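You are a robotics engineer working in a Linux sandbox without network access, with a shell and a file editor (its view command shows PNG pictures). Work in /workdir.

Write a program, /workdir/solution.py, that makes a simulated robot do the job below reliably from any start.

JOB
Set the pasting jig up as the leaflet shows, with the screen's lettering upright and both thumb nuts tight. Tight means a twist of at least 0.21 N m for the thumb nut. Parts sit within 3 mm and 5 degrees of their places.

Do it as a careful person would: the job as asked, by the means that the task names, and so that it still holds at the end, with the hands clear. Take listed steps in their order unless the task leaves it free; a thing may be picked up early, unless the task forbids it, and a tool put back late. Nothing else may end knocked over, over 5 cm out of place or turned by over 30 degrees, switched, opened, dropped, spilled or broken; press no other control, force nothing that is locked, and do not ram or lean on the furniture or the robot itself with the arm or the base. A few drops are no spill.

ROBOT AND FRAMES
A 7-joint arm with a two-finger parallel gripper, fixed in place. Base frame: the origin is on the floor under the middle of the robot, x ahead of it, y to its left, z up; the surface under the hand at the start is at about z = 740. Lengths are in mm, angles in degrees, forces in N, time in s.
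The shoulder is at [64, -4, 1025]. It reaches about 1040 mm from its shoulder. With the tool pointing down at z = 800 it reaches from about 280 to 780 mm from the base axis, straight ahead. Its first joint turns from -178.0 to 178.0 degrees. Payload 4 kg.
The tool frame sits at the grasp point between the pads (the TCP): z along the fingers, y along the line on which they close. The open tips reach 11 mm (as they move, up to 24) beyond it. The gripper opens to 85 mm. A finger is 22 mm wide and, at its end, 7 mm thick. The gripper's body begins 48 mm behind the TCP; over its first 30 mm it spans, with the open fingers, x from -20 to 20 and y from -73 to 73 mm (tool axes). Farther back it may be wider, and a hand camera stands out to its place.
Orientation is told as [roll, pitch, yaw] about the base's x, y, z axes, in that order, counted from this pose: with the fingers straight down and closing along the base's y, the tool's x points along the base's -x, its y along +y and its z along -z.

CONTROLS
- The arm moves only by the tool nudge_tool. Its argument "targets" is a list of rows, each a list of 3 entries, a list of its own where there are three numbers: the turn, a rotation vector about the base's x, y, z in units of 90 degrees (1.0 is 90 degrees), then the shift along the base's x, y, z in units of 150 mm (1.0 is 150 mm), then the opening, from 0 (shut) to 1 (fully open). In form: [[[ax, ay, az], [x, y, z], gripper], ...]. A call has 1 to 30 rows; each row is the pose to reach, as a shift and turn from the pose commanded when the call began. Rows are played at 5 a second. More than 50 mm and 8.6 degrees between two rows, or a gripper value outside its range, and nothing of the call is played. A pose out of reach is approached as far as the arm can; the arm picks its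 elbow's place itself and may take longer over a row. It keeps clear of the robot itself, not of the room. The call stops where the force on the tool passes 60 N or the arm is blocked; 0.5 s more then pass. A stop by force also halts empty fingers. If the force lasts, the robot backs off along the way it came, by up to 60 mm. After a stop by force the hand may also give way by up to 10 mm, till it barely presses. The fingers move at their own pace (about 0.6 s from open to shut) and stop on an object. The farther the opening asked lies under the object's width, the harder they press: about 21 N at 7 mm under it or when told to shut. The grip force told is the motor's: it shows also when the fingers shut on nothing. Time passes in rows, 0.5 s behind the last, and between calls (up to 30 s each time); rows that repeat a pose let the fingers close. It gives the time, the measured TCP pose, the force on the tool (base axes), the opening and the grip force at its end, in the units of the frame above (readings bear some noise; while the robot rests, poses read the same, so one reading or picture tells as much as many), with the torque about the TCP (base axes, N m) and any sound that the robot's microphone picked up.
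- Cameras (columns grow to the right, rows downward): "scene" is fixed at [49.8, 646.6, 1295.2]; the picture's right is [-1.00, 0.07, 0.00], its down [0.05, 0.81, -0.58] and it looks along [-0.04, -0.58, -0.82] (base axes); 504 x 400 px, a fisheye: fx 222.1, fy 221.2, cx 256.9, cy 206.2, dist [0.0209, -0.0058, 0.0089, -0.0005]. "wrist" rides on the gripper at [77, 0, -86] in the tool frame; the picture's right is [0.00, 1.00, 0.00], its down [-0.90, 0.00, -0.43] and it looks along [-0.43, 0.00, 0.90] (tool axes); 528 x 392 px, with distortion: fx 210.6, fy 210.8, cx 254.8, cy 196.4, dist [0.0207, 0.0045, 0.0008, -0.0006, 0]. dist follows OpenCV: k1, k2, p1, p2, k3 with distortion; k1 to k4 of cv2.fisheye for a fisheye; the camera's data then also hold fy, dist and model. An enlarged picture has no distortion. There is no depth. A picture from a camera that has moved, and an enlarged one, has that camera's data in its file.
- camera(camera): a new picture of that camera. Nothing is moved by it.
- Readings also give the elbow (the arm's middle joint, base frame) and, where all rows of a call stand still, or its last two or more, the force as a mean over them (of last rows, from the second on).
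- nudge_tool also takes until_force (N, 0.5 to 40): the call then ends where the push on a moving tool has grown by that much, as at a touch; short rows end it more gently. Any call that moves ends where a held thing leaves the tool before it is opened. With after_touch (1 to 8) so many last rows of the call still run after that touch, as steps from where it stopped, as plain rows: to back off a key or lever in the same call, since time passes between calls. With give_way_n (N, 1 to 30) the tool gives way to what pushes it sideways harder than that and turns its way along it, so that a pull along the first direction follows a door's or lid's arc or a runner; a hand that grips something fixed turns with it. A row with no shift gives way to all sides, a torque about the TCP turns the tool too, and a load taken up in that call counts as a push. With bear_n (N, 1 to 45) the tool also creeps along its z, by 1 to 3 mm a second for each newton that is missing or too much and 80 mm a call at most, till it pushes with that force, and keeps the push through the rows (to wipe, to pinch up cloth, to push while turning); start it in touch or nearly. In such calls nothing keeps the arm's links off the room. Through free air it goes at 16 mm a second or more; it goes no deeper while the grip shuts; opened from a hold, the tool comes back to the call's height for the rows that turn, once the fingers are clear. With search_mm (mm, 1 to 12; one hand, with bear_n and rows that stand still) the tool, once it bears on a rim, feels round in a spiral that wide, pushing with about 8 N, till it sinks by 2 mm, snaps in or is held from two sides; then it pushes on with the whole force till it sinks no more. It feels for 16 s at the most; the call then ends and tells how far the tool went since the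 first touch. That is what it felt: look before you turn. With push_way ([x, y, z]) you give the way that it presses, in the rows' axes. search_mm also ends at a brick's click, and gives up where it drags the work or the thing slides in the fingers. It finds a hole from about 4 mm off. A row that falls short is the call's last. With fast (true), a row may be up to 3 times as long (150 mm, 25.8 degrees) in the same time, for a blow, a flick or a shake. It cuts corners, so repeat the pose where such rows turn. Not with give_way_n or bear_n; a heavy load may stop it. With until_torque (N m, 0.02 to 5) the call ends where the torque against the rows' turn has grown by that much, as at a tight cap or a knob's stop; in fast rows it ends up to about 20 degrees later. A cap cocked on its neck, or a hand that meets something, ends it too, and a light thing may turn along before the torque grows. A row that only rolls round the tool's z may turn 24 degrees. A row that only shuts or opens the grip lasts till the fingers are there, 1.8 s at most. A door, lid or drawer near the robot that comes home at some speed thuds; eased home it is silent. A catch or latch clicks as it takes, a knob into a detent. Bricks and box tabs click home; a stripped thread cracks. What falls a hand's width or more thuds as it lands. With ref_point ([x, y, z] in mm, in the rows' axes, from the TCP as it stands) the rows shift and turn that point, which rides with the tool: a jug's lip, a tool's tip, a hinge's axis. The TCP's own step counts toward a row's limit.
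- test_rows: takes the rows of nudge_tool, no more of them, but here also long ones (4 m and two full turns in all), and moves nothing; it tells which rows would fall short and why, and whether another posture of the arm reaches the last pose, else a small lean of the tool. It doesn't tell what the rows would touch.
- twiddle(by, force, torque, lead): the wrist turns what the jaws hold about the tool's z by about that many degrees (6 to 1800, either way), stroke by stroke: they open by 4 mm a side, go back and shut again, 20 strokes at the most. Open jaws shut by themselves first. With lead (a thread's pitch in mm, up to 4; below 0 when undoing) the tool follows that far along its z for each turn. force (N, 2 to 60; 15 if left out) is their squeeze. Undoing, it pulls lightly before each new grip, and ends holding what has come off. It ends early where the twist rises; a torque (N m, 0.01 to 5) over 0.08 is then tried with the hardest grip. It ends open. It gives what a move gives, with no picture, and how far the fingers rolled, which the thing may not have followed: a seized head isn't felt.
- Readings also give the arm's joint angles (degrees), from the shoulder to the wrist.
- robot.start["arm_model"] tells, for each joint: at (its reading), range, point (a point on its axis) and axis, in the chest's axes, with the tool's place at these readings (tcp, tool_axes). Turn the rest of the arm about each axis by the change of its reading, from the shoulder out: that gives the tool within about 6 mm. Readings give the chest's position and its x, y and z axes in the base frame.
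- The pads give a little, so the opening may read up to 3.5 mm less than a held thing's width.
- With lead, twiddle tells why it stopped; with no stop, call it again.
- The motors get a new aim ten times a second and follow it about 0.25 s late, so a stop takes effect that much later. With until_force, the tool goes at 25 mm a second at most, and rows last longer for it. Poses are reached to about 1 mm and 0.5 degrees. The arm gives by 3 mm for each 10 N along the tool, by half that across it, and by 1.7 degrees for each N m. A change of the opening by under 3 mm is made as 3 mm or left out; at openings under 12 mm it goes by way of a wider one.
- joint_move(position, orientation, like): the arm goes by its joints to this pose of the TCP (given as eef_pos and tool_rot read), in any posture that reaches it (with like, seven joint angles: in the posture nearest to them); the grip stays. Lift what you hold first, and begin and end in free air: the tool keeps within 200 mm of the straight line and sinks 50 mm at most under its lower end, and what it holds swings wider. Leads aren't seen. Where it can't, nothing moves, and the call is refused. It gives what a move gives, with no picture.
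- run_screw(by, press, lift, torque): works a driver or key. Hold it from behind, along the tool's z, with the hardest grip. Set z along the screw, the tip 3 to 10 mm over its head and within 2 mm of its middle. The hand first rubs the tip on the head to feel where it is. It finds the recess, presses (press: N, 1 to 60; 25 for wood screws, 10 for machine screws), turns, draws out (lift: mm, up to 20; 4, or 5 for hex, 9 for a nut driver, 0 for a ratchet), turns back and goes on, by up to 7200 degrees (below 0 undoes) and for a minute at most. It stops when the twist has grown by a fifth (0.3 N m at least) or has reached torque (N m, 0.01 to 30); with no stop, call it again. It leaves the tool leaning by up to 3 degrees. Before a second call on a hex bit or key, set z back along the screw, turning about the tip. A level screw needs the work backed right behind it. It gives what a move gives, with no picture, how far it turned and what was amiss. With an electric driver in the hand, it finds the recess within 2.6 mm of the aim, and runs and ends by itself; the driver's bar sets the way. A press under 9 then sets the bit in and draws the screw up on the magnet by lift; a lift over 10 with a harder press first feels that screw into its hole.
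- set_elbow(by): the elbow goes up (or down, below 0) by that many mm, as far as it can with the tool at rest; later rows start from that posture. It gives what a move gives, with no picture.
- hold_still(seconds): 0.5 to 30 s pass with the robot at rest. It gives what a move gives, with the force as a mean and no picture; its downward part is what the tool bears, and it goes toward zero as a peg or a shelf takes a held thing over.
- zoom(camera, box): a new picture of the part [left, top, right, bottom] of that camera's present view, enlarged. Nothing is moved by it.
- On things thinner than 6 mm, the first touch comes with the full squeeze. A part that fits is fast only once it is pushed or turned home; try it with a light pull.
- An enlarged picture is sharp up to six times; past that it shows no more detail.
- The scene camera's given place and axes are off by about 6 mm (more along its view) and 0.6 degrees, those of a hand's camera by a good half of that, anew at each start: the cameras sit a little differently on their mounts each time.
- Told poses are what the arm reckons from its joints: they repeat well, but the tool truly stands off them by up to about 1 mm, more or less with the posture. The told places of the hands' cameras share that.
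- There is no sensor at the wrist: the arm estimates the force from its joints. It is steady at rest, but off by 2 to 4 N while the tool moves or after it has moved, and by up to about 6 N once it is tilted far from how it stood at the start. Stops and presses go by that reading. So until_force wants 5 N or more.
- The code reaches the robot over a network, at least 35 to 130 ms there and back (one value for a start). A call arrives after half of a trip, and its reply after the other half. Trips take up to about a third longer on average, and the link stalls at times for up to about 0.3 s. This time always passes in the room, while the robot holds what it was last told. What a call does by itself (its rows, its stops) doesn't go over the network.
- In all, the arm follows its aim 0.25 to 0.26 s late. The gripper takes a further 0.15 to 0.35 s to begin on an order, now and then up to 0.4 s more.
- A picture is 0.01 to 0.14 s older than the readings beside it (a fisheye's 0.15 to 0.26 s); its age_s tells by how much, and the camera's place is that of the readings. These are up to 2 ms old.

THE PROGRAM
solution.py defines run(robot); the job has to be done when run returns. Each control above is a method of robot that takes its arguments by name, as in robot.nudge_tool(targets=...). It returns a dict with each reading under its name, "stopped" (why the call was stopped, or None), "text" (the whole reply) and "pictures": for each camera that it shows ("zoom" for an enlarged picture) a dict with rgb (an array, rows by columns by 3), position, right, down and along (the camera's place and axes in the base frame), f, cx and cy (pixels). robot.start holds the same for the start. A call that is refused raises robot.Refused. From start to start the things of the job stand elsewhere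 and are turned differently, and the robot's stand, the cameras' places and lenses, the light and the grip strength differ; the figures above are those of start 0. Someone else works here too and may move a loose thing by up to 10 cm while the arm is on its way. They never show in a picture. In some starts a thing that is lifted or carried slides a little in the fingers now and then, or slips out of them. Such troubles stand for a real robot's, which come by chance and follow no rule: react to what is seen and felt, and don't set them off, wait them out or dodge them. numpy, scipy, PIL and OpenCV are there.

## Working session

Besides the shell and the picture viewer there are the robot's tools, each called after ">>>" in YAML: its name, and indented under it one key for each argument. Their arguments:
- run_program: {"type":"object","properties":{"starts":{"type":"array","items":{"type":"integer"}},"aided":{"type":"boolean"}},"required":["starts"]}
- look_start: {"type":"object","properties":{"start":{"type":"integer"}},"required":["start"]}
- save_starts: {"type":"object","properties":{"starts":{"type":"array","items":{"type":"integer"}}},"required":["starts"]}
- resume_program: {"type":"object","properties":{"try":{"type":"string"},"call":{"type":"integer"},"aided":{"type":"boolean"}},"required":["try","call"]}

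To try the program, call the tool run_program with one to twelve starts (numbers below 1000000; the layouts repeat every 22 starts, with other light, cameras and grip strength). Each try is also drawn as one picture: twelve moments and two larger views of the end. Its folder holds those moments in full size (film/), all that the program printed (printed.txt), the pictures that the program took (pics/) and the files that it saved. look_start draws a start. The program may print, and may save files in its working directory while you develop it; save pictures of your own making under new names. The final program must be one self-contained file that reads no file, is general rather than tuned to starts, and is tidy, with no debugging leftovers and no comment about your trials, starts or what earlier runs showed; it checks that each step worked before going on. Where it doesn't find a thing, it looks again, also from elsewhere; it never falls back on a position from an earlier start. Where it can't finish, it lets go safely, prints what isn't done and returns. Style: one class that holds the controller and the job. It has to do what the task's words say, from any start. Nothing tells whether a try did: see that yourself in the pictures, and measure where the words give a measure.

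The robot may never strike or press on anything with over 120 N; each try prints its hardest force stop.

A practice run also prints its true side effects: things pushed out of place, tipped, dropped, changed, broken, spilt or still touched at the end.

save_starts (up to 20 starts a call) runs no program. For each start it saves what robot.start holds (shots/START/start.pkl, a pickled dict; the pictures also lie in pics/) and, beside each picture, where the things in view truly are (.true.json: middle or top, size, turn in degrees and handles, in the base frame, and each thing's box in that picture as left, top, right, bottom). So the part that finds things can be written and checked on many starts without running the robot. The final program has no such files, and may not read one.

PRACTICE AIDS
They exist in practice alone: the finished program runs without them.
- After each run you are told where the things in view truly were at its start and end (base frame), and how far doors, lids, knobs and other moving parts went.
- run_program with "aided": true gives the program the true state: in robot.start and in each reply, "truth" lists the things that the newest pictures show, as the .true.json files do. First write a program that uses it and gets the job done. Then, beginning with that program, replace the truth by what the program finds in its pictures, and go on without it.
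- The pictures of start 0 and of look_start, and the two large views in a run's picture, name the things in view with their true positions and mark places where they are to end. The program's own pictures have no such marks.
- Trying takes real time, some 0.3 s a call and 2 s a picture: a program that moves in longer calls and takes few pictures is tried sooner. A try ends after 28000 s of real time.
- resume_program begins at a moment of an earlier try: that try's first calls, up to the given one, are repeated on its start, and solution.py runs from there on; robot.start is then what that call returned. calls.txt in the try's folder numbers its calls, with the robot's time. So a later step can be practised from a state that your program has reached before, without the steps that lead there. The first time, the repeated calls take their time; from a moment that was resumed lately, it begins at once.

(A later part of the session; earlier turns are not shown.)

>>> run_program:
  starts: [261,243,257,250,259,244,264,267,270,273,278,282]
  aided: true

```text
start 261: the program ran to its end; ended at 1112 s after 524 calls; force stops 0; side effects: none; picture: runs/030_start261/film.png
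truly, at the start (base frame, mm): pasting jig middle [605.0, 145.0, 777.0], turned -90.0 degrees; small chalkboard middle [414.0, 320.0, 750.0], turned -86.0 degrees; framed screen middle [444.0, -47.0, 754.0], turned 88.0 degrees; toe clamp middle [530.0, 413.0, 761.0], turned 26.0 degrees; stop peg middle [683.0, 363.0, 765.0], turned 140.0 degrees; toe clamp middle [602.0, 439.0, 761.0], turned 126.0 degrees; stop peg middle [719.0, 427.0, 765.0], turned -120.0 degrees; orange squeegee middle [651.0, -62.0, 773.0], turned -73.0 degrees; thumb nut middle [719.0, -130.0, 748.0], turned -103.0 degrees; thumb nut middle [544.0, -108.0, 748.0], turned 24.0 degrees; squeegee holder middle [651.0, -62.0, 749.0], turned -73.0 degrees
truly, at the end (base frame, mm): pasting jig middle [605.0, 145.0, 777.0], turned -90.0 degrees; small chalkboard middle [617.0, 145.0, 770.0], turned -90.0 degrees; framed screen middle [618.0, 145.0, 778.0], turned -90.0 degrees; toe clamp middle [618.0, 232.0, 781.0], turned -90.0 degrees; stop peg middle [551.0, 190.0, 771.0], turned -62.0 degrees; toe clamp middle [618.0, 58.0, 781.0], turned 90.0 degrees; stop peg middle [551.0, 100.0, 771.0], turned -153.0 degrees; orange squeegee middle [533.0, 145.0, 774.0], turned 90.0 degrees; thumb nut middle [617.0, 44.0, 810.0], turned 136.0 degrees; thumb nut middle [617.0, 247.0, 810.0], turned -56.0 degrees; squeegee holder middle [650.0, -63.0, 749.0], turned -73.0 degrees; leaflet middle [864.0, 121.0, 873.0], turned -86.0 degrees
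DROP chalkboard; the chalkboard slipped out of the fingers; DROP peg; the peg slipped out of the fingers; DROP clamp; the clamp slipped out of the fingers; the squeegee does not sit in its place
real 1432 cpu 99 GOOD (1.5, 2, 'squeegee') (1.5, 2, 'squeegee')

start 243: the program ran to its end; ended at 989 s after 466 calls; force stops 0; side effects: none; picture: runs/030_start243/film.png
truly, at the start (base frame, mm): pasting jig middle [643.0, 141.0, 777.0], turned -45.0 degrees; small chalkboard middle [418.0, 128.0, 750.0], turned -43.0 degrees; framed screen middle [601.0, -75.0, 754.0], turned -3.0 degrees; toe clamp middle [588.0, 373.0, 761.0], turned -108.0 degrees; stop peg middle [307.0, 262.0, 765.0], turned -78.0 degrees; toe clamp middle [518.0, 302.0, 761.0], turned -107.0 degrees; stop peg middle [476.0, 256.0, 765.0], turned -140.0 degrees; orange squeegee middle [826.0, -31.0, 773.0], turned -36.0 degrees; thumb nut middle [752.0, -120.0, 748.0], turned 33.0 degrees; thumb nut middle [822.0, 73.0, 748.0], turned -105.0 degrees
truly, at the end (base frame, mm): pasting jig middle [644.0, 142.0, 777.0], turned -45.0 degrees; small chalkboard middle [652.0, 151.0, 770.0], turned -45.0 degrees; framed screen middle [652.0, 151.0, 778.0], turned -45.0 degrees; toe clamp middle [590.0, 212.0, 781.0], turned -45.0 degrees; stop peg middle [638.0, 72.0, 771.0], turned -125.0 degrees; toe clamp middle [714.0, 89.0, 781.0], turned 135.0 degrees; stop peg middle [573.0, 135.0, 771.0], turned -3.0 degrees; orange squeegee middle [593.0, 91.0, 774.0], turned 135.0 degrees; thumb nut middle [724.0, 79.0, 810.0], turned 65.0 degrees; thumb nut middle [580.0, 222.0, 810.0], turned -153.0 degrees; leaflet middle [867.0, 331.0, 873.0], turned -50.0 degrees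; squeegee holder middle [826.0, -31.0, 749.0], turned -36.0 degrees
DROP peg; the peg slipped out of the fingers; DROP clamp; the clamp slipped out of the fingers; DROP squeegee; the squeegee slipped out of the fingers
real 1306 cpu 72 GOOD (1.4, 2, 'squeegee') (1.4, 2, 'squeegee')

start 257: the program ran to its end; ended at 2666 s after 845 calls; force stops 0; side effects: jig nut0 on the floor; picture: runs/030_start257/film.png
truly, at the start (base frame, mm): pasting jig middle [355.0, 555.0, 777.0], turned 0.0 degrees; small chalkboard middle [229.0, 370.0, 750.0], turned -2.0 degrees; framed screen middle [454.0, 371.0, 754.0], turned 5.0 degrees; toe clamp middle [1.0, 608.0, 761.0], turned 58.0 degrees; stop peg middle [120.0, 458.0, 765.0], turned -91.0 degrees; toe clamp middle [68.0, 509.0, 761.0], turned 76.0 degrees; stop peg middle [173.0, 640.0, 765.0], turned -164.0 degrees; orange squeegee middle [583.0, 695.0, 773.0], turned 38.0 degrees; thumb nut middle [575.0, 360.0, 748.0], turned -134.0 degrees; thumb nut middle [572.0, 432.0, 748.0], turned 8.0 degrees
truly, at the end (base frame, mm): pasting jig middle [356.0, 555.0, 777.0], turned 0.0 degrees; small chalkboard middle [355.0, 567.0, 770.0], turned 0.0 degrees; framed screen middle [356.0, 567.0, 778.0], turned 0.0 degrees; toe clamp middle [442.0, 567.0, 781.0], turned 179.0 degrees; stop peg middle [311.0, 501.0, 771.0], turned -94.0 degrees; toe clamp middle [269.0, 567.0, 781.0], turned 0.0 degrees; stop peg middle [400.0, 501.0, 771.0], turned -158.0 degrees; orange squeegee middle [583.0, 695.0, 773.0], turned 38.0 degrees; thumb nut middle [457.0, 567.0, 810.0], turned -32.0 degrees; leaflet middle [300.0, 836.0, 873.0], turned -3.0 degrees; squeegee holder middle [583.0,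 695.0, 749.0], turned 38.0 degrees
DROP chalkboard; the chalkboard slipped out of the fingers; DROP clamp; the clamp slipped out of the fingers; DROP nut; the nut slipped out of the fingers; the hand cannot take the nut where it lies; the nut is not where it was; no nut is to be seen; the hand cannot take the nut where it lies; the nut is not where it was; no nut is to be seen; no nut is to be seen; no nut is to be seen; the hand cannot take the nut where it lies; the nut is not where it was; the hand cannot take the nut where it lies; the hand cannot take the nut where it lies; not done: the left thumb nut; not done: the squee
real 4853 cpu 2917 BAD (311.4, 38, 'squeegee') (311.4, 38, 'squeegee')

start 250: the program ran to its end; ended at 1119 s after 528 calls; force stops 0; side effects: none; picture: runs/030_start250/film.png
truly, at the start (base frame, mm): pasting jig middle [305.0, 605.0, 777.0], turned 0.0 degrees; small chalkboard middle [119.0, 410.0, 750.0], turned -175.0 degrees; framed screen middle [387.0, 411.0, 754.0], turned -138.0 degrees; toe clamp middle [-7.0, 658.0, 761.0], turned -90.0 degrees; stop peg middle [114.0, 567.0, 765.0], turned 8.0 degrees; toe clamp middle [71.0, 676.0, 761.0], turned -14.0 degrees; stop peg middle [138.0, 661.0, 765.0], turned -18.0 degrees; orange squeegee middle [516.0, 593.0, 773.0], turned 14.0 degrees; thumb nut middle [562.0, 410.0, 748.0], turned 87.0 degrees; thumb nut middle [525.0, 514.0, 748.0], turned -174.0 degrees; squeegee holder middle [516.0, 593.0, 749.0], turned 14.0 degrees
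truly, at the end (base frame, mm): pasting jig middle [305.0, 602.0, 777.0], turned -1.0 degrees; small chalkboard middle [305.0, 614.0, 770.0], turned 178.0 degrees; framed screen middle [306.0, 615.0, 778.0], turned -2.0 degrees; toe clamp middle [393.0, 613.0, 781.0], turned 177.0 degrees; stop peg middle [349.0, 546.0, 771.0], turned 11.0 degrees; toe clamp middle [218.0, 616.0, 781.0], turned -2.0 degrees; stop peg middle [259.0, 549.0, 771.0], turned -16.0 degrees; orange squeegee middle [303.0, 530.0, 774.0], turned -1.0 degrees; thumb nut middle [407.0, 611.0, 810.0], turned 74.0 degrees; thumb nut middle [204.0, 616.0, 810.0], turned -87.0 degrees; squeegee holder middle [516.0, 593.0, 749.0], turned 14.0 degrees; leaflet middle [321.0, 888.0, 873.0], turned 5.0 degrees
the chalkboard slipped out of the fingers; DROP screen; the screen slipped out of the fingers; DROP nut; the nut slipped out of the fingers; the nut slipped out of the fingers; the nut has to be taken anew
real 1472 cpu 143 GOOD (1.7, 2, 'squeegee') (0.9, 2, 'right toe clamp')

start 259: the program ran to its end; ended at 526 s after 327 calls; force stops 0; side effects: none; picture: runs/030_start259/film.png
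truly, at the start (base frame, mm): pasting jig middle [405.0, 555.0, 777.0], turned 0.0 degrees; small chalkboard middle [270.0, 368.0, 750.0], turned 0.0 degrees; framed screen middle [488.0, 374.0, 754.0], turned 29.0 degrees; toe clamp middle [57.0, 423.0, 761.0], turned -129.0 degrees; stop peg middle [322.0, 667.0, 765.0], turned -102.0 degrees; toe clamp middle [99.0, 567.0, 761.0], turned -56.0 degrees; stop peg middle [204.0, 600.0, 765.0], turned 64.0 degrees; orange squeegee middle [622.0, 554.0, 773.0], turned 8.0 degrees; thumb nut middle [672.0, 360.0, 748.0], turned 160.0 degrees; thumb nut middle [625.0, 768.0, 748.0], turned 164.0 degrees; leaflet middle [309.0, 814.0, 873.0], turned -5.0 degrees
truly, at the end (base frame, mm): pasting jig middle [398.0, 545.0, 777.0], turned -4.0 degrees; small chalkboard middle [399.0, 557.0, 770.0], turned -4.0 degrees; framed screen middle [399.0, 557.0, 778.0], turned -4.0 degrees; toe clamp middle [486.0, 551.0, 781.0], turned 175.0 degrees; stop peg middle [350.0, 494.0, 771.0], turned -82.0 degrees; toe clamp middle [311.0, 564.0, 781.0], turned -4.0 degrees; stop peg middle [439.0, 488.0, 771.0], turned 63.0 degrees; orange squeegee middle [622.0, 554.0, 773.0], turned 8.0 degrees; thumb nut middle [500.0, 550.0, 816.0], turned 158.0 degrees; thumb nut middle [625.0, 768.0, 748.0], turned 164.0 degrees; squeegee holder middle [622.0, 554.0, 749.0], turned 8.0 degrees; leaflet middle [309.0, 814.0, 873.0], turned -5.0 degrees
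DROP chalkboard; the chalkboard slipped out of the fingers; DROP screen; the screen slipped out of the fingers; the screen lies otherwise than planned for; DROP clamp; the clamp slipped out of the fingers; the hand cannot take hold of the jig; the hand cannot take hold of the jig; the hand cannot take hold of the jig; the hand cannot take hold of the jig; the hand cannot take hold of the jig; the hand cannot take hold of the jig; the hand cannot take hold of the jig; the hand cannot take hold of the jig; the hand cannot take hold of the jig; the hand cannot take hold of the jig; not done: the 
real 697 cpu 113 BAD (243.3, 12, 'squeegee') (243.3, 12, 'squeegee')

start 244: the program ran to its end; ended at 1019 s after 452 calls; force stops 0; side effects: none; picture: runs/030_start244/film.png
truly, at the start (base frame, mm): pasting jig middle [655.0, 195.0, 777.0], turned -90.0 degrees; small chalkboard middle [483.0, 359.0, 750.0], turned 88.0 degrees; framed screen middle [507.0, -61.0, 754.0], turned -179.0 degrees; toe clamp middle [480.0, 116.0, 761.0], turned -122.0 degrees; stop peg middle [590.0, 425.0, 765.0], turned 29.0 degrees; toe clamp middle [671.0, 466.0, 761.0], turned 73.0 degrees; stop peg middle [495.0, 210.0, 765.0], turned 118.0 degrees; orange squeegee middle [684.0, -18.0, 773.0], turned -86.0 degrees; thumb nut middle [749.0, -52.0, 748.0], turned -8.0 degrees; thumb nut middle [610.0, 21.0, 748.0], turned -101.0 degrees; squeegee holder middle [684.0, -18.0, 749.0], turned -86.0 degrees
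truly, at the end (base frame, mm): pasting jig middle [655.0, 195.0, 777.0], turned -90.0 degrees; small chalkboard middle [668.0, 195.0, 770.0], turned 90.0 degrees; framed screen middle [668.0, 195.0, 778.0], turned -90.0 degrees; toe clamp middle [668.0, 107.0, 781.0], turned 90.0 degrees; stop peg middle [602.0, 240.0, 771.0], turned 34.0 degrees; toe clamp middle [668.0, 282.0, 781.0], turned -90.0 degrees; stop peg middle [601.0, 150.0, 771.0], turned 11.0 degrees; orange squeegee middle [584.0, 196.0, 774.0], turned 90.0 degrees; thumb nut middle [667.0, 297.0, 810.0], turned -21.0 degrees; thumb nut middle [667.0, 94.0, 810.0], turned 170.0 degrees; squeegee holder middle [684.0, -18.0, 749.0], turned -86.0 degrees; leaflet middle [882.0, 303.0, 873.0], turned -96.0 degrees
DROP chalkboard; the chalkboard slipped out of the fingers; DROP peg; the peg slipped out of the fingers; DROP screen; the screen slipped out of the fingers
real 1339 cpu 81 BAD (2.6, 3, 'squeegee') (2.6, 3, 'squeegee')

start 264: the program ran to its end; ended at 1032 s after 436 calls; force stops 0; side effects: none; picture: runs/030_start264/film.png
truly, at the start (base frame, mm): pasting jig middle [355.0, 505.0, 777.0], turned 0.0 degrees; small chalkboard middle [208.0, 318.0, 750.0], turned 154.0 degrees; framed screen middle [470.0, 304.0, 754.0], turned -91.0 degrees; toe clamp middle [65.0, 451.0, 761.0], turned -173.0 degrees; stop peg middle [93.0, 523.0, 765.0], turned -34.0 degrees; toe clamp middle [19.0, 393.0, 761.0], turned 102.0 degrees; stop peg middle [194.0, 450.0, 765.0], turned 38.0 degrees; orange squeegee middle [608.0, 533.0, 773.0], turned 7.0 degrees; thumb nut middle [364.0, 290.0, 748.0], turned -20.0 degrees; thumb nut middle [601.0, 328.0, 748.0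], turned 107.0 degrees
truly, at the end (base frame, mm): pasting jig middle [355.0, 505.0, 777.0], turned 0.0 degrees; small chalkboard middle [355.0, 517.0, 770.0], turned 0.0 degrees; framed screen middle [355.0, 518.0, 778.0], turned 0.0 degrees; toe clamp middle [268.0, 518.0, 781.0], turned 0.0 degrees; stop peg middle [311.0, 451.0, 771.0], turned -33.0 degrees; toe clamp middle [442.0, 517.0, 781.0], turned -180.0 degrees; stop peg middle [400.0, 451.0, 771.0], turned 34.0 degrees; orange squeegee middle [356.0, 434.0, 774.0], turned 0.0 degrees; thumb nut middle [457.0, 517.0, 810.0], turned -70.0 degrees; thumb nut middle [254.0, 517.0, 810.0], turned 76.0 degrees; leaflet middle [271.0, 781.0, 873.0], turned -10.0 degrees; squeegee holder middle [608.0, 533.0, 749.0], turned 7.0 degrees
DROP peg; the peg slipped out of the fingers; DROP screen; the screen slipped out of the fingers; DROP clamp; the clamp slipped out of the fingers
real 1395 cpu 96 BAD (2.6, 3, 'squeegee') (2.6, 3, 'squeegee')

start 267: the program ran to its end; ended at 1076 s after 484 calls; force stops 0; side effects: none; picture: runs/030_start267/film.png
truly, at the start (base frame, mm): pasting jig middle [596.0, 228.0, 777.0], turned 138.0 degrees; small chalkboard middle [381.0, 143.0, 750.0], turned -34.0 degrees; framed screen middle [578.0, -11.0, 754.0], turned -41.0 degrees; toe clamp middle [409.0, 294.0, 761.0], turned -138.0 degrees; stop peg middle [346.0, 345.0, 765.0], turned 69.0 degrees; toe clamp middle [463.0, 37.0, 761.0], turned 0.0 degrees; stop peg middle [493.0, 444.0, 765.0], turned -80.0 degrees; orange squeegee middle [812.0, 43.0, 773.0], turned -44.0 degrees; thumb nut middle [661.0, -94.0, 748.0], turned 43.0 degrees; thumb nut middle [794.0, -31.0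, 748.0], turned 111.0 degrees
truly, at the end (base frame, mm): pasting jig middle [596.0, 228.0, 777.0], turned 138.0 degrees; small chalkboard middle [588.0, 219.0, 770.0], turned -42.0 degrees; framed screen middle [589.0, 219.0, 778.0], turned 138.0 degrees; toe clamp middle [653.0, 161.0, 781.0], turned 140.0 degrees; stop peg middle [599.0, 298.0, 771.0], turned 2.0 degrees; toe clamp middle [523.0, 277.0, 781.0], turned -41.0 degrees; stop peg middle [666.0, 239.0, 771.0], turned -122.0 degrees; orange squeegee middle [644.0, 282.0, 774.0], turned -42.0 degrees; thumb nut middle [512.0, 287.0, 810.0], turned 174.0 degrees; thumb nut middle [664.0, 152.0, 810.0], turned 35.0 degrees; leaflet middle [730.0, 425.0, 873.0], turned -36.0 degrees; squeegee holder middle [812.0, 43.0, 749.0], turned -44.0 degrees
DROP chalkboard; the chalkboard slipped out of the fingers; the screen is not where it was; the clamp slipped out of the fingers; DROP nut; the nut slipped out of the fingers; DROP squeegee; the squeegee slipped out of the fingers
real 1358 cpu 108 GOOD (1.4, 3, 'squeegee') (1.4, 3, 'squeegee')

start 270: the program ran to its end; ended at 1140 s after 541 calls; force stops 0; side effects: none; picture: runs/030_start270/film.png
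truly, at the start (base frame, mm): pasting jig middle [405.0, 605.0, 777.0], turned 0.0 degrees; small chalkboard middle [290.0, 431.0, 750.0], turned -2.0 degrees; framed screen middle [590.0, 429.0, 754.0], turned 92.0 degrees; toe clamp middle [71.0, 567.0, 761.0], turned -91.0 degrees; stop peg middle [151.0, 593.0, 765.0], turned -46.0 degrees; toe clamp middle [221.0, 561.0, 761.0], turned -44.0 degrees; stop peg middle [234.0, 631.0, 765.0], turned -134.0 degrees; orange squeegee middle [649.0, 685.0, 773.0], turned 0.0 degrees; thumb nut middle [689.0, 564.0, 748.0], turned 16.0 degrees; thumb nut middle [443.0, 419.0, 748.0], turned -162.0 degrees
truly, at the end (base frame, mm): pasting jig middle [386.0, 568.0, 777.0], turned -16.0 degrees; small chalkboard middle [390.0, 580.0, 770.0], turned -16.0 degrees; framed screen middle [390.0, 580.0, 778.0], turned -16.0 degrees; toe clamp middle [307.0, 604.0, 781.0], turned -16.0 degrees; stop peg middle [415.0, 503.0, 771.0], turned -50.0 degrees; toe clamp middle [473.0, 555.0, 781.0], turned 164.0 degrees; stop peg middle [328.0, 528.0, 771.0], turned 126.0 degrees; orange squeegee middle [367.0, 499.0, 774.0], turned -16.0 degrees; thumb nut middle [292.0, 608.0, 810.0], turned 57.0 degrees; thumb nut middle [487.0, 551.0, 810.0], turned -126.0 degrees; leaflet middle [388.0, 849.0, 873.0], turned 6.0 degrees; squeegee holder middle [650.0, 685.0, 749.0], turned -1.0 degrees
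DROP peg; the peg slipped out of the fingers; DROP screen; the screen slipped out of the fingers; DROP clamp; the clamp slipped out of the fingers; the nut lies otherwise than planned for
real 1440 cpu 85 GOOD (2.0, 2, 'squeegee') (2.0, 2, 'squeegee')

start 273: the program ran to its end; ended at 1320 s after 579 calls; force stops 0; side effects: none; picture: runs/030_start273/film.png
truly, at the start (base frame, mm): pasting jig middle [367.0, 523.0, 777.0], turned -178.0 degrees; small chalkboard middle [352.0, 308.0, 750.0], turned -15.0 degrees; framed screen middle [578.0, 344.0, 754.0], turned -96.0 degrees; toe clamp middle [174.0, 375.0, 761.0], turned -55.0 degrees; stop peg middle [57.0, 554.0, 765.0], turned -87.0 degrees; toe clamp middle [146.0, 471.0, 761.0], turned 109.0 degrees; stop peg middle [162.0, 567.0, 765.0], turned 91.0 degrees; orange squeegee middle [653.0, 579.0, 773.0], turned -19.0 degrees; thumb nut middle [688.0, 280.0, 748.0], turned 151.0 degrees; thumb nut middle [586.0, 492.0, 748.0], turned -76.0 degrees
truly, at the end (base frame, mm): pasting jig middle [367.0, 522.0, 777.0], turned -177.0 degrees; small chalkboard middle [367.0, 511.0, 770.0], turned 2.0 degrees; framed screen middle [367.0, 512.0, 778.0], turned -178.0 degrees; toe clamp middle [455.0, 515.0, 781.0], turned -177.0 degrees; stop peg middle [320.0, 575.0, 771.0], turned 162.0 degrees; toe clamp middle [281.0, 507.0, 781.0], turned 3.0 degrees; stop peg middle [409.0, 579.0, 771.0], turned 159.0 degrees; orange squeegee middle [653.0, 579.0, 773.0], turned -19.0 degrees; thumb nut middle [148.0, 468.0, 754.0], turned -60.0 degrees; thumb nut middle [266.0, 506.0, 810.0], turned -31.0 degrees; leaflet middle [387.0, 768.0, 873.0], turned -10.0 degrees;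 squeegee holder middle [653.0, 579.0, 749.0], turned -19.0 degrees
DROP chalkboard; the chalkboard slipped out of the fingers; the chalkboard is not where it was; DROP peg; the peg slipped out of the fingers; the left stop peg does not go in; DROP nut; the nut slipped out of the fingers; the nut lies otherwise than planned for; the nut lies otherwise than planned for; the nut lies otherwise than planned for; the nut lies otherwise than planned for; the nut lies otherwise than planned for; something is in the hand's way; not done: the left thumb nut; not done: the squeegee
real 1683 cpu 368 BAD (290.3, 22, 'squeegee') (290.3, 22, 'squeegee')

start 278: the program ran to its end; ended at 969 s after 435 calls; force stops 0; side effects: none; picture: runs/030_start278/film.png
truly, at the start (base frame, mm): pasting jig middle [405.0, 505.0, 777.0], turned 0.0 degrees; small chalkboard middle [234.0, 324.0, 750.0], turned 8.0 degrees; framed screen middle [544.0, 344.0, 754.0], turned 7.0 degrees; stop peg middle [233.0, 502.0, 765.0], turned -51.0 degrees; toe clamp middle [212.0, 456.0, 761.0], turned -166.0 degrees; orange squeegee middle [618.0, 578.0, 773.0], turned -2.0 degrees; thumb nut middle [625.0, 445.0, 748.0], turned -129.0 degrees; thumb nut middle [363.0, 373.0, 748.0], turned -174.0 degrees; squeegee holder middle [618.0, 578.0, 749.0], turned -2.0 degrees
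truly, at the end (base frame, mm): pasting jig middle [405.0, 505.0, 777.0], turned 0.0 degrees; small chalkboard middle [404.0, 517.0, 770.0], turned 0.0 degrees; framed screen middle [405.0, 517.0, 778.0], turned 0.0 degrees; toe clamp middle [493.0, 517.0, 781.0], turned -180.0 degrees; stop peg middle [360.0, 451.0, 771.0], turned -45.0 degrees; toe clamp middle [317.0, 517.0, 781.0], turned 0.0 degrees; stop peg middle [450.0, 451.0, 771.0], turned 165.0 degrees; orange squeegee middle [405.0, 431.0, 774.0], turned -180.0 degrees; thumb nut middle [304.0, 517.0, 810.0], turned 177.0 degrees; thumb nut middle [507.0, 517.0, 810.0], turned 149.0 degrees; squeegee holder middle [618.0, 578.0, 749.0], turned -2.0 degrees; leaflet middle [468.0, 786.0, 873.0], turned 11.0 degrees
DROP peg; the peg slipped out of the fingers; DROP screen; the screen slipped out of the fingers; DROP nut; the nut slipped out of the fingers
real 1313 cpu 94 GOOD (1.3, 2, 'squeegee') (1.3, 2, 'squeegee')

start 282: the program ran to its end; ended at 1139 s after 488 calls; force stops 0; side effects: none; picture: runs/030_start282/film.png
truly, at the start (base frame, mm): pasting jig middle [455.0, -405.0, 777.0], turned -90.0 degrees; small chalkboard middle [279.0, -282.0, 750.0], turned -83.0 degrees; framed screen middle [282.0, -636.0, 754.0], turned -132.0 degrees; toe clamp middle [427.0, -171.0, 761.0], turned -119.0 degrees; stop peg middle [579.0, -156.0, 765.0], turned -96.0 degrees; toe clamp middle [524.0, -204.0, 761.0], turned 81.0 degrees; stop peg middle [270.0, -399.0, 765.0], turned -160.0 degrees; orange squeegee middle [554.0, -641.0, 773.0], turned -70.0 degrees; thumb nut middle [445.0, -616.0, 748.0], turned -47.0 degrees; thumb nut middle [302.0, -476.0, 748.0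], turned 61.0 degrees
truly, at the end (base frame, mm): pasting jig middle [455.0, -405.0, 777.0], turned -90.0 degrees; small chalkboard middle [467.0, -405.0, 770.0], turned -90.0 degrees; framed screen middle [467.0, -405.0, 778.0], turned -90.0 degrees; toe clamp middle [467.0, -318.0, 781.0], turned -90.0 degrees; stop peg middle [400.0, -360.0, 771.0], turned -89.0 degrees; toe clamp middle [467.0, -492.0, 781.0], turned 90.0 degrees; stop peg middle [401.0, -450.0, 771.0], turned 72.0 degrees; orange squeegee middle [381.0, -406.0, 774.0], turned -90.0 degrees; thumb nut middle [467.0, -303.0, 810.0], turned -50.0 degrees; thumb nut middle [467.0, -506.0, 810.0], turned -56.0 degrees; leaflet middle [728.0, -313.0, 873.0], turned -86.0 degrees; squeegee holder middle [554.0, -641.0, 749.0], turned -70.0 degrees
DROP chalkboard; the chalkboard slipped out of the fingers; the peg is not where it was; DROP peg; the peg slipped out of the fingers; DROP clamp; the clamp slipped out of the fingers
real 1501 cpu 198 GOOD (1.7, 2, 'squeegee') (1.7, 2, 'squeegee')
```

```bash
cd /workdir; echo == 259; grep -v "  held\|  lower" runs/030_start259/trace.txt | cut -c1-200 | tail -62 | head -44
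```

```text
== 259
[204  313] PLAN right toe clamp direct cost 11 w 22 tilt 10 roll 41/-56 tilt2 10
[209  322]   part clamp True [ 0.49 -0.37 -0.33  0.13  0.06 -0.41] 0.92/0.90/1.00 0.92/0.90/1.00
[212  328]  grasped 22.0 34.6
[214  332] DROP clamp [142. 565. 779.]
>>> DROP clamp
[216  334]    failed insert 
>>> the clamp slipped out of the fingers
[223  344] near [143. 565. 779.] [('clamp', [142.0, 529.0, 751.0], 48)] missing []
[223  344] search [('clamp', [142.0, 529.0, 751.0], 48)] missing []
[224  344] PLAN right toe clamp direct cost 11 w 22 tilt 10 roll -44/-56 tilt2 10
[227  356]   part clamp True [ 0.43 -0.56 -0.22  0.22 -0.05 -0.09] 0.94/0.86/1.00 0.94/0.86/1.00
[230  362]  grasped 22.0 34.3
[236  369]   jig True [-0.23 -0.27 -0.07  0.08 -0.03  0.1 ] 0.89/0.53/0.43
[241  372]   jig True [-0.03 -0.16  0.15 -0.03  0.02  0.02] 0.89/0.31/0.39
[244  383]  inserted right toe clamp [ 0.55 -0.09 -1.07]
[250  389]   jig True [ 0.11 -0.01 -0.2   0.03  0.01 -0.04] 0.92/0.40/0.36
[250  389]  SEATED right toe clamp [ 0.31 -0.01 -0.86] 1.2 1.00/0.90
[251  389] PLAN left toe clamp direct cost 28 w 22 tilt 18 roll -41/98 tilt2 30
[255  396]   part clamp True [-0.38  0.14 -0.1   0.18 -0.03  0.43] 0.98/0.91/1.00 0.98/0.91/1.00
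[261  405]  grasped 22.0 34.5
[267  413]   jig True [-0.06  0.92  0.32 -0.04 -0.07 -0.06] 0.97/0.42/0.56
[271  415]   jig True [ 0.04  0.15  0.01  0.01 -0.02 -0.01] 0.97/0.49/0.53
[274  426]  inserted left toe clamp [-0.11 -0.21  0.09]
[280  432]   jig True [-0.06 -0.19  0.36 -0.01 -0.05  0.06] 0.93/0.38/0.46
[280  432]  SEATED left toe clamp [ 0.01 -0.08 -0.48] 0.5 0.95/0.82
[285  442]   part clamp True [ 0.15 -0.94 -1.15  0.03 -0.04  0.02] 0.97/0.94/0.91 0.98/0.94/0.91
[288  448]  grasped 22.0 35.3
[290  450]   jig True [ 1.   -0.82  0.07  0.09  0.02  0.97] 0.95/0.13/0.26
[298  458]   jig True [-0.18 -0.6   0.06  0.05 -0.16 -0.16] 0.92/0.44/0.38
[298  458]  SEATED right toe clamp [-0.21  0.07 -0.86] 1.5 0.98/0.93
[298  458]  DRAWN [ -7.56 -10.49   0.12   0.14  -0.13  -4.18]
[299  458] PLAN right thumb nut direct cost 11 w 28 tilt 5 roll 10/-2 tilt2 5
[303  466]   part nut True [-0.39 -0.66  0.14 -0.02  0.05 11.65] 0.96/0.42/1.00 0.97/0.41/1.00
[309  475]  grasped 27.7 35.2
[314  481]   jig True [-0.08  0.66 -0.01 -0.15  0.08 -0.09] 0.89/0.46/0.50
[318  483]   jig True [ 0.27 -0.36 -0.11  0.01 -0.02  0.01] 0.93/0.38/0.49
[319  487]  inserted right thumb nut [0.41 0.25 6.35]
[325  493]   jig True [ 0.03  0.75 -0.24 -0.02  0.07  0.15] 0.92/0.42/0.47
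[325  493]  SEATED right thumb nut [ 0.09 -0.6   6.02] 0.6 0.98/0.41
[325  493]    failed draw_in 
>>> the hand cannot take hold of the jig
[325  493]    failed draw_in 
>>> the hand cannot take hold of the jig
[325  493]    failed draw_in 
```

```bash
cd /workdir && for s in 244 264 270; do echo == $s; awk '/PLAN squeegee/{p=1} p' runs/030_start$s/trace.txt | cut -c1-200 | head -30; done
```

```text
== 244
[409  959] PLAN squeegee direct cost 3 w 9 tilt 0 roll -85/69 tilt2 0
[412  966]   part squeegee True [ 0.08 -0.51  0.89  0.05 -0.08  0.15] 1.00/0.89/0.89 1.00/0.88/0.89
[415  971]  grasped 8.8 35.9
[419  980]   held [-0.75 -1.23  0.87  0.43 -1.19  0.2 ] 0.70/0.56/0.88 0.98/0.73/0.86
[421  980]   jig True [ 0.19 -0.05 -0.13 -0.05  0.01  0.06] 0.97/0.36/0.23
[424  986]   held [ 0.28 -0.28 -0.04 -0.09 -0.12 -0.03] 0.93/0.69/0.84 0.93/0.69/0.84
[426  986]   jig True [-0.09  0.34  0.29  0.04  0.06  0.07] 0.96/0.34/0.19
[429  995]    ~ stopped in row 4: TOUCH F [-1.6, -1.8, 1.4] w 8.8
[429  995]   lower False from [-0.66  0.32  1.44 -0.08 -0.18 -0.18] to [-0.8   0.6   0.16 -0.08  0.22  0.23]
[429  995]  inserted squeegee [0.4  0.6  0.16]
[435 1000]   jig True [-0.23  0.66  0.32 -0.07  0.03 -0.07] 0.97/0.41/0.26
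[435 1000]  SEATED squeegee [-0.92 -0.26  0.4 ] 2.8 1.00/0.84
[438 1005]   jig True [ 0.2  -0.56 -0.64  0.09 -0.06  0.03] 1.00/0.61/0.26
[438 1005]  SEATED squeegee [-0.44 -0.14  0.61] 2.6 1.00/0.77
[441 1008]   jig True [ 0.39  0.19  0.17 -0.15 -0.07  0.01] 0.94/0.65/0.40
[441 1008]  SEATED right thumb nut [ 0.37 -0.18 -0.34] 0.5 0.96/0.91
[444 1011]   jig True [-0.66 -0.55  0.24  0.27  0.02 -0.07] 0.98/0.62/0.45
[444 1011]  SEATED left thumb nut [-0.01 -0.11 -0.69] 0.7 0.99/0.85
[447 1014]   jig True [ 0.4   0.27  0.01 -0.15  0.06  0.05] 0.96/0.41/0.33
[447 1014]  SEATED left stop peg [0.55 0.66 0.48] 1.0 1.00/0.58
[450 1016]   jig True [ 0.    0.26  0.22 -0.04  0.04 -0.04] 1.00/0.64/0.28
[450 1016]  SEATED right stop peg [-0.46 -0.79  0.31] 1.0 1.00/0.78
== 264
[390  976] PLAN squeegee direct cost 39 w 9 tilt 15 roll -41/-64 tilt2 15
[393  981]   part squeegee True [ 0.24 -0.09  0.34  0.14  0.03  0.1 ] 0.97/0.91/0.89 0.97/0.91/0.89
[396  987]  grasped 9.4 29.5
[399  993]   held [ 0.06 -0.06 -0.46  1.52 -0.86  0.41] 0.69/0.51/0.94 0.98/0.47/0.84
[401  993]   jig True [-0.41  0.14  0.04 -0.32 -0.12 -0.1 ] 0.96/0.60/0.38
[404  999]   held [-0.16 -0.2  -0.35 -0.02 -0.12 -0.1 ] 0.99/0.50/0.84 0.99/0.50/0.84
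[406  999]   jig True [-0.28  0.23  0.43  0.04  0.05 -0.08] 0.85/0.66/0.28
[409 1008]   lower True from [ 0.89 -0.82  0.29 -0.3  -0.14 -0.03] to [ 1.16 -0.42 -0.06  0.08  0.26 -0.02]
[409 1008]  inserted squeegee [ 1.16  0.78 -0.07]
[415 1013]   jig True [ 0.29 -0.33 -0.27  0.07  0.04  0.09] 0.92/0.58/0.41
[419 1018]   jig True [-0.16 -0.16  0.22  0.26  0.02 -0.  ] 0.92/0.39/0.33
[419 1018]  SEATED squeegee [0.54 0.6  0.38] 2.7 1.00/0.85
[422 1020]   jig True [ 0.09  0.19 -0.14 -0.05 -0.02 -0.  ] 0.97/0.39/0.29
[422 1020]  SEATED squeegee [ 0.56 -0.56  0.48] 2.4 1.00/0.82
[425 1023]   jig True [-0.05  0.29  0.28  0.05 -0.15  0.01] 0.96/0.48/0.45
[425 1023]  SEATED right thumb nut [ 0.12 -0.43 -0.76] 0.9 0.99/0.65
[428 1025]   jig True [ 0.2   0.1   0.02 -0.01  0.29 -0.01] 0.96/0.53/0.39
[428 1025]  SEATED left thumb nut [-0.06 -0.31 -0.78] 0.8 0.96/0.51
[431 1028]   jig True [ 0.29 -0.24 -0.3  -0.13 -0.09  0.01] 0.92/0.38/0.31
[431 1028]  SEATED left stop peg [0.46 0.23 0.93] 1.1 0.99/0.40
[434 1030]   jig True [-0.38 -0.06  0.49  0.05 -0.21 -0.05] 0.91/0.50/0.42
[434 1030]  SEATED right stop peg [0.01 0.11 0.83] 0.8 1.00/0.51
== 270
[485 1065] PLAN squeegee direct cost 164 w 70 tilt 55 roll 54/27 tilt2 55
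[492 1076]   part squeegee True [-0.05 -0.7   1.21 -0.03 -0.01 -0.18] 0.91/0.97/0.72 0.91/0.97/0.72
[495 1083]  grasped 69.9 41.0
[500 1095]    ~ out of reach, approached as far as the arm can: row 1 F [-0.2, -2.7, 1.3] w 69.9
[503 1097]   held [ 0.94  1.43  0.25  0.09 -0.65  0.15] 0.59/0.82/0.98 0.89/0.80/0.96
[505 1097]   jig True [ 0.57  0.06 -0.02  0.04  0.03 -0.01] 0.93/0.74/0.36
[507 1102]   held [-0.49  0.3   0.   -0.02 -0.32 -0.09] 0.95/0.92/0.90 0.95/0.92/0.90
[509 1102]   jig True [ 0.07  0.06 -0.1  -0.06 -0.12 -0.05] 0.86/0.57/0.28
[512 1110]    ~ stopped in row 3: TOUCH F [-1.4, -4.1, 2.1] w 69.9
[512 1110]   lower False from [ 0.63 -1.51  0.64 -0.48  0.12  0.23] to [ 0.57 -1.58  0.77 -0.33 -0.11 -0.02]
[512 1110]  inserted squeegee [ 0.91 -0.43  0.77]
[518 1116]   jig True [0.04 0.14 0.13 0.08 0.08 0.09] 0.89/0.66/0.40
[518 1116]  SEATED squeegee [ 0.68 -0.17  0.76] 1.6 0.79/0.94
[524 1126]  UNWOUND [33.7, 43.0, -13.4, 132.1, 25.8, -45.2, 7.5] [55.3, 10.0, -2.2, 110.0, 0.4, 59.8, -0.5]
[527 1128]   jig True [-0.05  0.03 -0.04 -0.   -0.04 -0.08] 1.00/0.73/0.31
[527 1128]  SEATED squeegee [ 0.83 -1.53  1.  ] 1.8 1.00/0.71
[530 1130]   jig True [-0.69 -0.28  0.14  0.01  0.18  0.06] 0.95/0.76/0.51
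[530 1130]  SEATED left thumb nut [ 0.04 -0.1  -0.31] 0.3 0.98/0.81
[533 1133]   jig True [ 0.41  0.45 -0.28 -0.08 -0.18  0.02] 0.94/0.59/0.50
[533 1133]  SEATED right thumb nut [ 0.08 -0.05 -0.04] 0.2 0.97/0.86
[536 1135]   jig True [ 0.16 -0.07 -0.01 -0.05 -0.07 -0.09] 0.95/0.63/0.30
[536 1135]  SEATED right stop peg [ 0.87 -1.78  0.2 ] 2.0 1.00/0.47
[539 1137]   jig True [ 0.06 -0.42 -0.13  0.1   0.15  0.07] 0.94/0.62/0.27
[539 1137]  SEATED left stop peg [0.04 0.03 0.93] 0.9 1.00/0.36
```

```bash
cd /workdir && echo == 273; awk '/DROP nut/{p=1} p' runs/030_start273/trace.txt | grep -v "  held\|  lower\|  jig\|SEATED\|rolled" | cut -c1-200 | head -60;  echo == 257; awk '/DROP nut/{p=1} p' runs/030_start257/trace.txt | grep -v "  held\|  lower\|  jig\|SEATED\|rolled" | cut -c1-200 | head -30
```

```text
== 273
[328  548] DROP nut [371. 449. 818.]
>>> DROP nut
[330  551]    failed insert 
>>> the nut slipped out of the fingers
[337  562] near [371. 449. 818.] [('nut', [357.0, 303.0, 749.0], 180)] missing []
[337  562] search [('nut', [357.0, 303.0, 749.0], 180)] missing []
[338  562] PLAN right thumb nut direct cost 13 w 28 tilt 5 roll -17/26 tilt2 5
[341  597]   part nut True [-0.02  0.02  0.18  0.01  0.06  5.19] 0.96/0.51/1.00 0.96/0.48/1.00
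[344  603]  grasped 27.6 22.7
[355  615]  inserted right thumb nut [ 0.16 -0.59  5.98]
[403  849] PLAN left thumb nut STAGED cost 124 w 28 tilt 65 roll -106/-59 tilt2 25
[411  871]   part nut True [-0.05  0.05 -0.61 -0.02  0.02 -0.32] 0.89/0.79/1.00 0.89/0.79/1.00
[414  876]  grasped 27.6 22.7
[427  898]  put down
[428  898] PLAN left thumb nut direct cost 78 w 28 tilt 25 roll 83/-52 tilt2 65
[433  912]   part nut True [  0.29  -2.49  -0.35 -15.64   8.92   0.62] 0.58/0.57/1.00 0.98/0.59/1.00
[433  912]    failed grasp 0.58/0.57/1.00 0.98/0.59/1.00
>>> the nut lies otherwise than planned for
[434  912] PLAN left thumb nut STAGED cost 25 w 28 tilt 18 roll -79/-50 tilt2 0
[439  953]   part nut True [-1.62 -0.01  0.1   0.01  0.04 -0.03] 0.97/0.40/1.00 0.97/0.40/1.00
[444  961]  grasped 27.6 22.4
[453  978]  put down
[454  978] PLAN left thumb nut direct cost 71 w 28 tilt 50 roll -82/-84 tilt2 40
[460  990]   part nut True [ -1.42   3.12  -0.26 -15.53  -9.1    0.16] 0.42/0.72/1.00 0.94/0.87/1.00
[460  990]    failed grasp 0.42/0.72/1.00 0.94/0.87/1.00
>>> the nut lies otherwise than planned for
[461  990] PLAN left thumb nut STAGED cost 23 w 28 tilt 18 roll -57/-31 tilt2 0
[468 1030]   part nut True [-0.28 -0.38  0.07 -0.04  0.05 -0.03] 0.98/0.40/1.00 0.98/0.40/1.00
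[474 1039]  grasped 27.6 22.9
[479 1049]    ~ stopped in row 15: TOUCH F [-0.9, -1.5, 0.7] w 27.6
[483 1055]  put down
[484 1055] PLAN left thumb nut direct cost 70 w 28 tilt 50 roll -52/-84 tilt2 40
[491 1069]   part nut True [ -4.13   2.56  -0.21  -8.95 -15.61   0.29] 0.41/0.64/1.00 0.95/0.81/1.00
[491 1069]    failed grasp 0.41/0.64/1.00 0.95/0.81/1.00
>>> the nut lies otherwise than planned for
[492 1069] PLAN left thumb nut STAGED cost 23 w 28 tilt 18 roll -39/-50 tilt2 0
[498 1112]  UNWOUND [102.6, 39.8, -18.1, 127.2, 110.6, 53.6, -157.0] [90.8, 10.1, -2.9, 109.9, 0.5, 60.0, -0.4]
[501 1117]   part nut True [-0.08 -0.82  0.03 -0.06  0.03 -0.07] 0.97/0.38/1.00 0.97/0.38/1.00
[504 1123]  grasped 27.6 23.0
[509 1134]    ~ stopped in row 16: TOUCH F [0.2, -2.0, 0.3] w 27.6
[513 1140]  put down
[514 1140] PLAN left thumb nut direct cost 77 w 28 tilt 25 roll -66/-77 tilt2 65
[518 1148]   part nut True [  1.11  -1.35  -0.35 -15.6   -9.    -0.12] 0.86/0.87/1.00 0.99/0.87/1.00
[518 1148]    failed grasp 0.86/0.87/1.00 0.99/0.87/1.00
>>> the nut lies otherwise than planned for
[519 1148] PLAN left thumb nut STAGED cost 23 w 28 tilt 18 roll -57/-0 tilt2 0
[523 1185]   part nut True [ 0.05 -0.37  0.13 -0.02  0.04 -0.13] 0.98/0.41/1.00 0.98/0.41/1.00
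[526 1190]  grasped 27.6 22.9
[531 1202]    ~ stopped in row 15: TOUCH F [-0.6, -3.9, 0.8] w 27.6
[535 1208]  put down
[536 1208] PLAN left thumb nut direct cost 73 w 28 tilt 40 roll -1/-81 tilt2 50
[540 1216]   part nut True [  4.15   0.41  -0.24  -0.08 -18.    -0.33] 0.53/0.77/1.00 1.00/0.78/1.00
[540 1216]    failed grasp 0.53/0.77/1.00 1.00/0.78/1.00
>>> the nut lies otherwise than planned for
[541 1216] PLAN left thumb nut STAGED cost 23 w 28 tilt 18 roll -11/-50 tilt2 0
[547 1257]  UNWOUND [60.2, 37.7, -41.6, 130.4, 136.1, 31.5, -128.5] [89.0, 9.9, -1.8, 110.0, 0.4, 60.0, -0.4]
[550 1262]   part nut True [ 0.26 -0.39  0.16 -0.09  0.   -0.08] 0.97/0.38/1.00 0.97/0.38/1.00
[556 1272]  grasped 27.6 22.4
[561 1283]    ~ stopped in row 15: TOUCH F [-0.6, -2.9, -0.4] w 27.6
[565 1288]  put down
== 257
[236  385] DROP nut [494. 504. 822.]
>>> DROP nut
[238  387]    ~ heard: thud, thud, thud F [-1.5, 1.0, -1.0] w 0.0
[238  387]    failed insert 
>>> the nut slipped out of the fingers
[245  397] near [493. 505. 822.] [] missing ['nut']
[287  540] near [356. 555. 740.] [] missing ['nut']
[287  540] search [] missing ['nut']
[288  540] PLAN right thumb nut direct cost 10 w 28 tilt 5 roll 6/-38 tilt2 5
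[291  576]   part nut True [-0.52 -0.63  0.11 -0.01  0.06 -2.11] 0.94/0.45/1.00 0.95/0.45/1.00
[294  582]  grasped 27.5 34.8
[304  592]  inserted right thumb nut [0.15 0.07 5.94]
[316  607] near [493. 505. 822.] [] missing ['nut']
[358  747] near [356. 555. 740.] [('nut', [276.0, 530.0, 761.0], 73)] missing []
[358  747] search [('nut', [276.0, 530.0, 761.0], 73)] missing []
[402 1005]    failed choose 
>>> the hand cannot take the nut where it lies
[408 1044] near [276. 530. 761.] [] missing ['nut']
[420 1091] search [('nut', [779.0, 539.0, 754.0], 90)] missing []
[421 1091] PLAN left thumb nut STAGED cost 95 w 16 tilt 45 roll -39/28 tilt2 45
[426 1129]   part nut False [0. 0. 0. 0. 0. 0.] 0.39/0.20/1.00 0.46/0.11/0.14
[426 1129]    failed grasp 0.39/0.20/1.00 0.46/0.11/0.14
>>> the nut is not where it was
[436 1142] near [779. 539. 754.] [] missing ['nut']
[478 1282] near [356. 555. 740.] [] missing ['nut']
[478 1282] search [] missing ['nut']
[478 1282]    failed choose 
>>> no nut is to be seen
[484 1320] near [779. 539. 754.] [] missing ['nut']
[496 1362] search [('nut', [781.0, 540.0, 754.0], 90)] missing []
```

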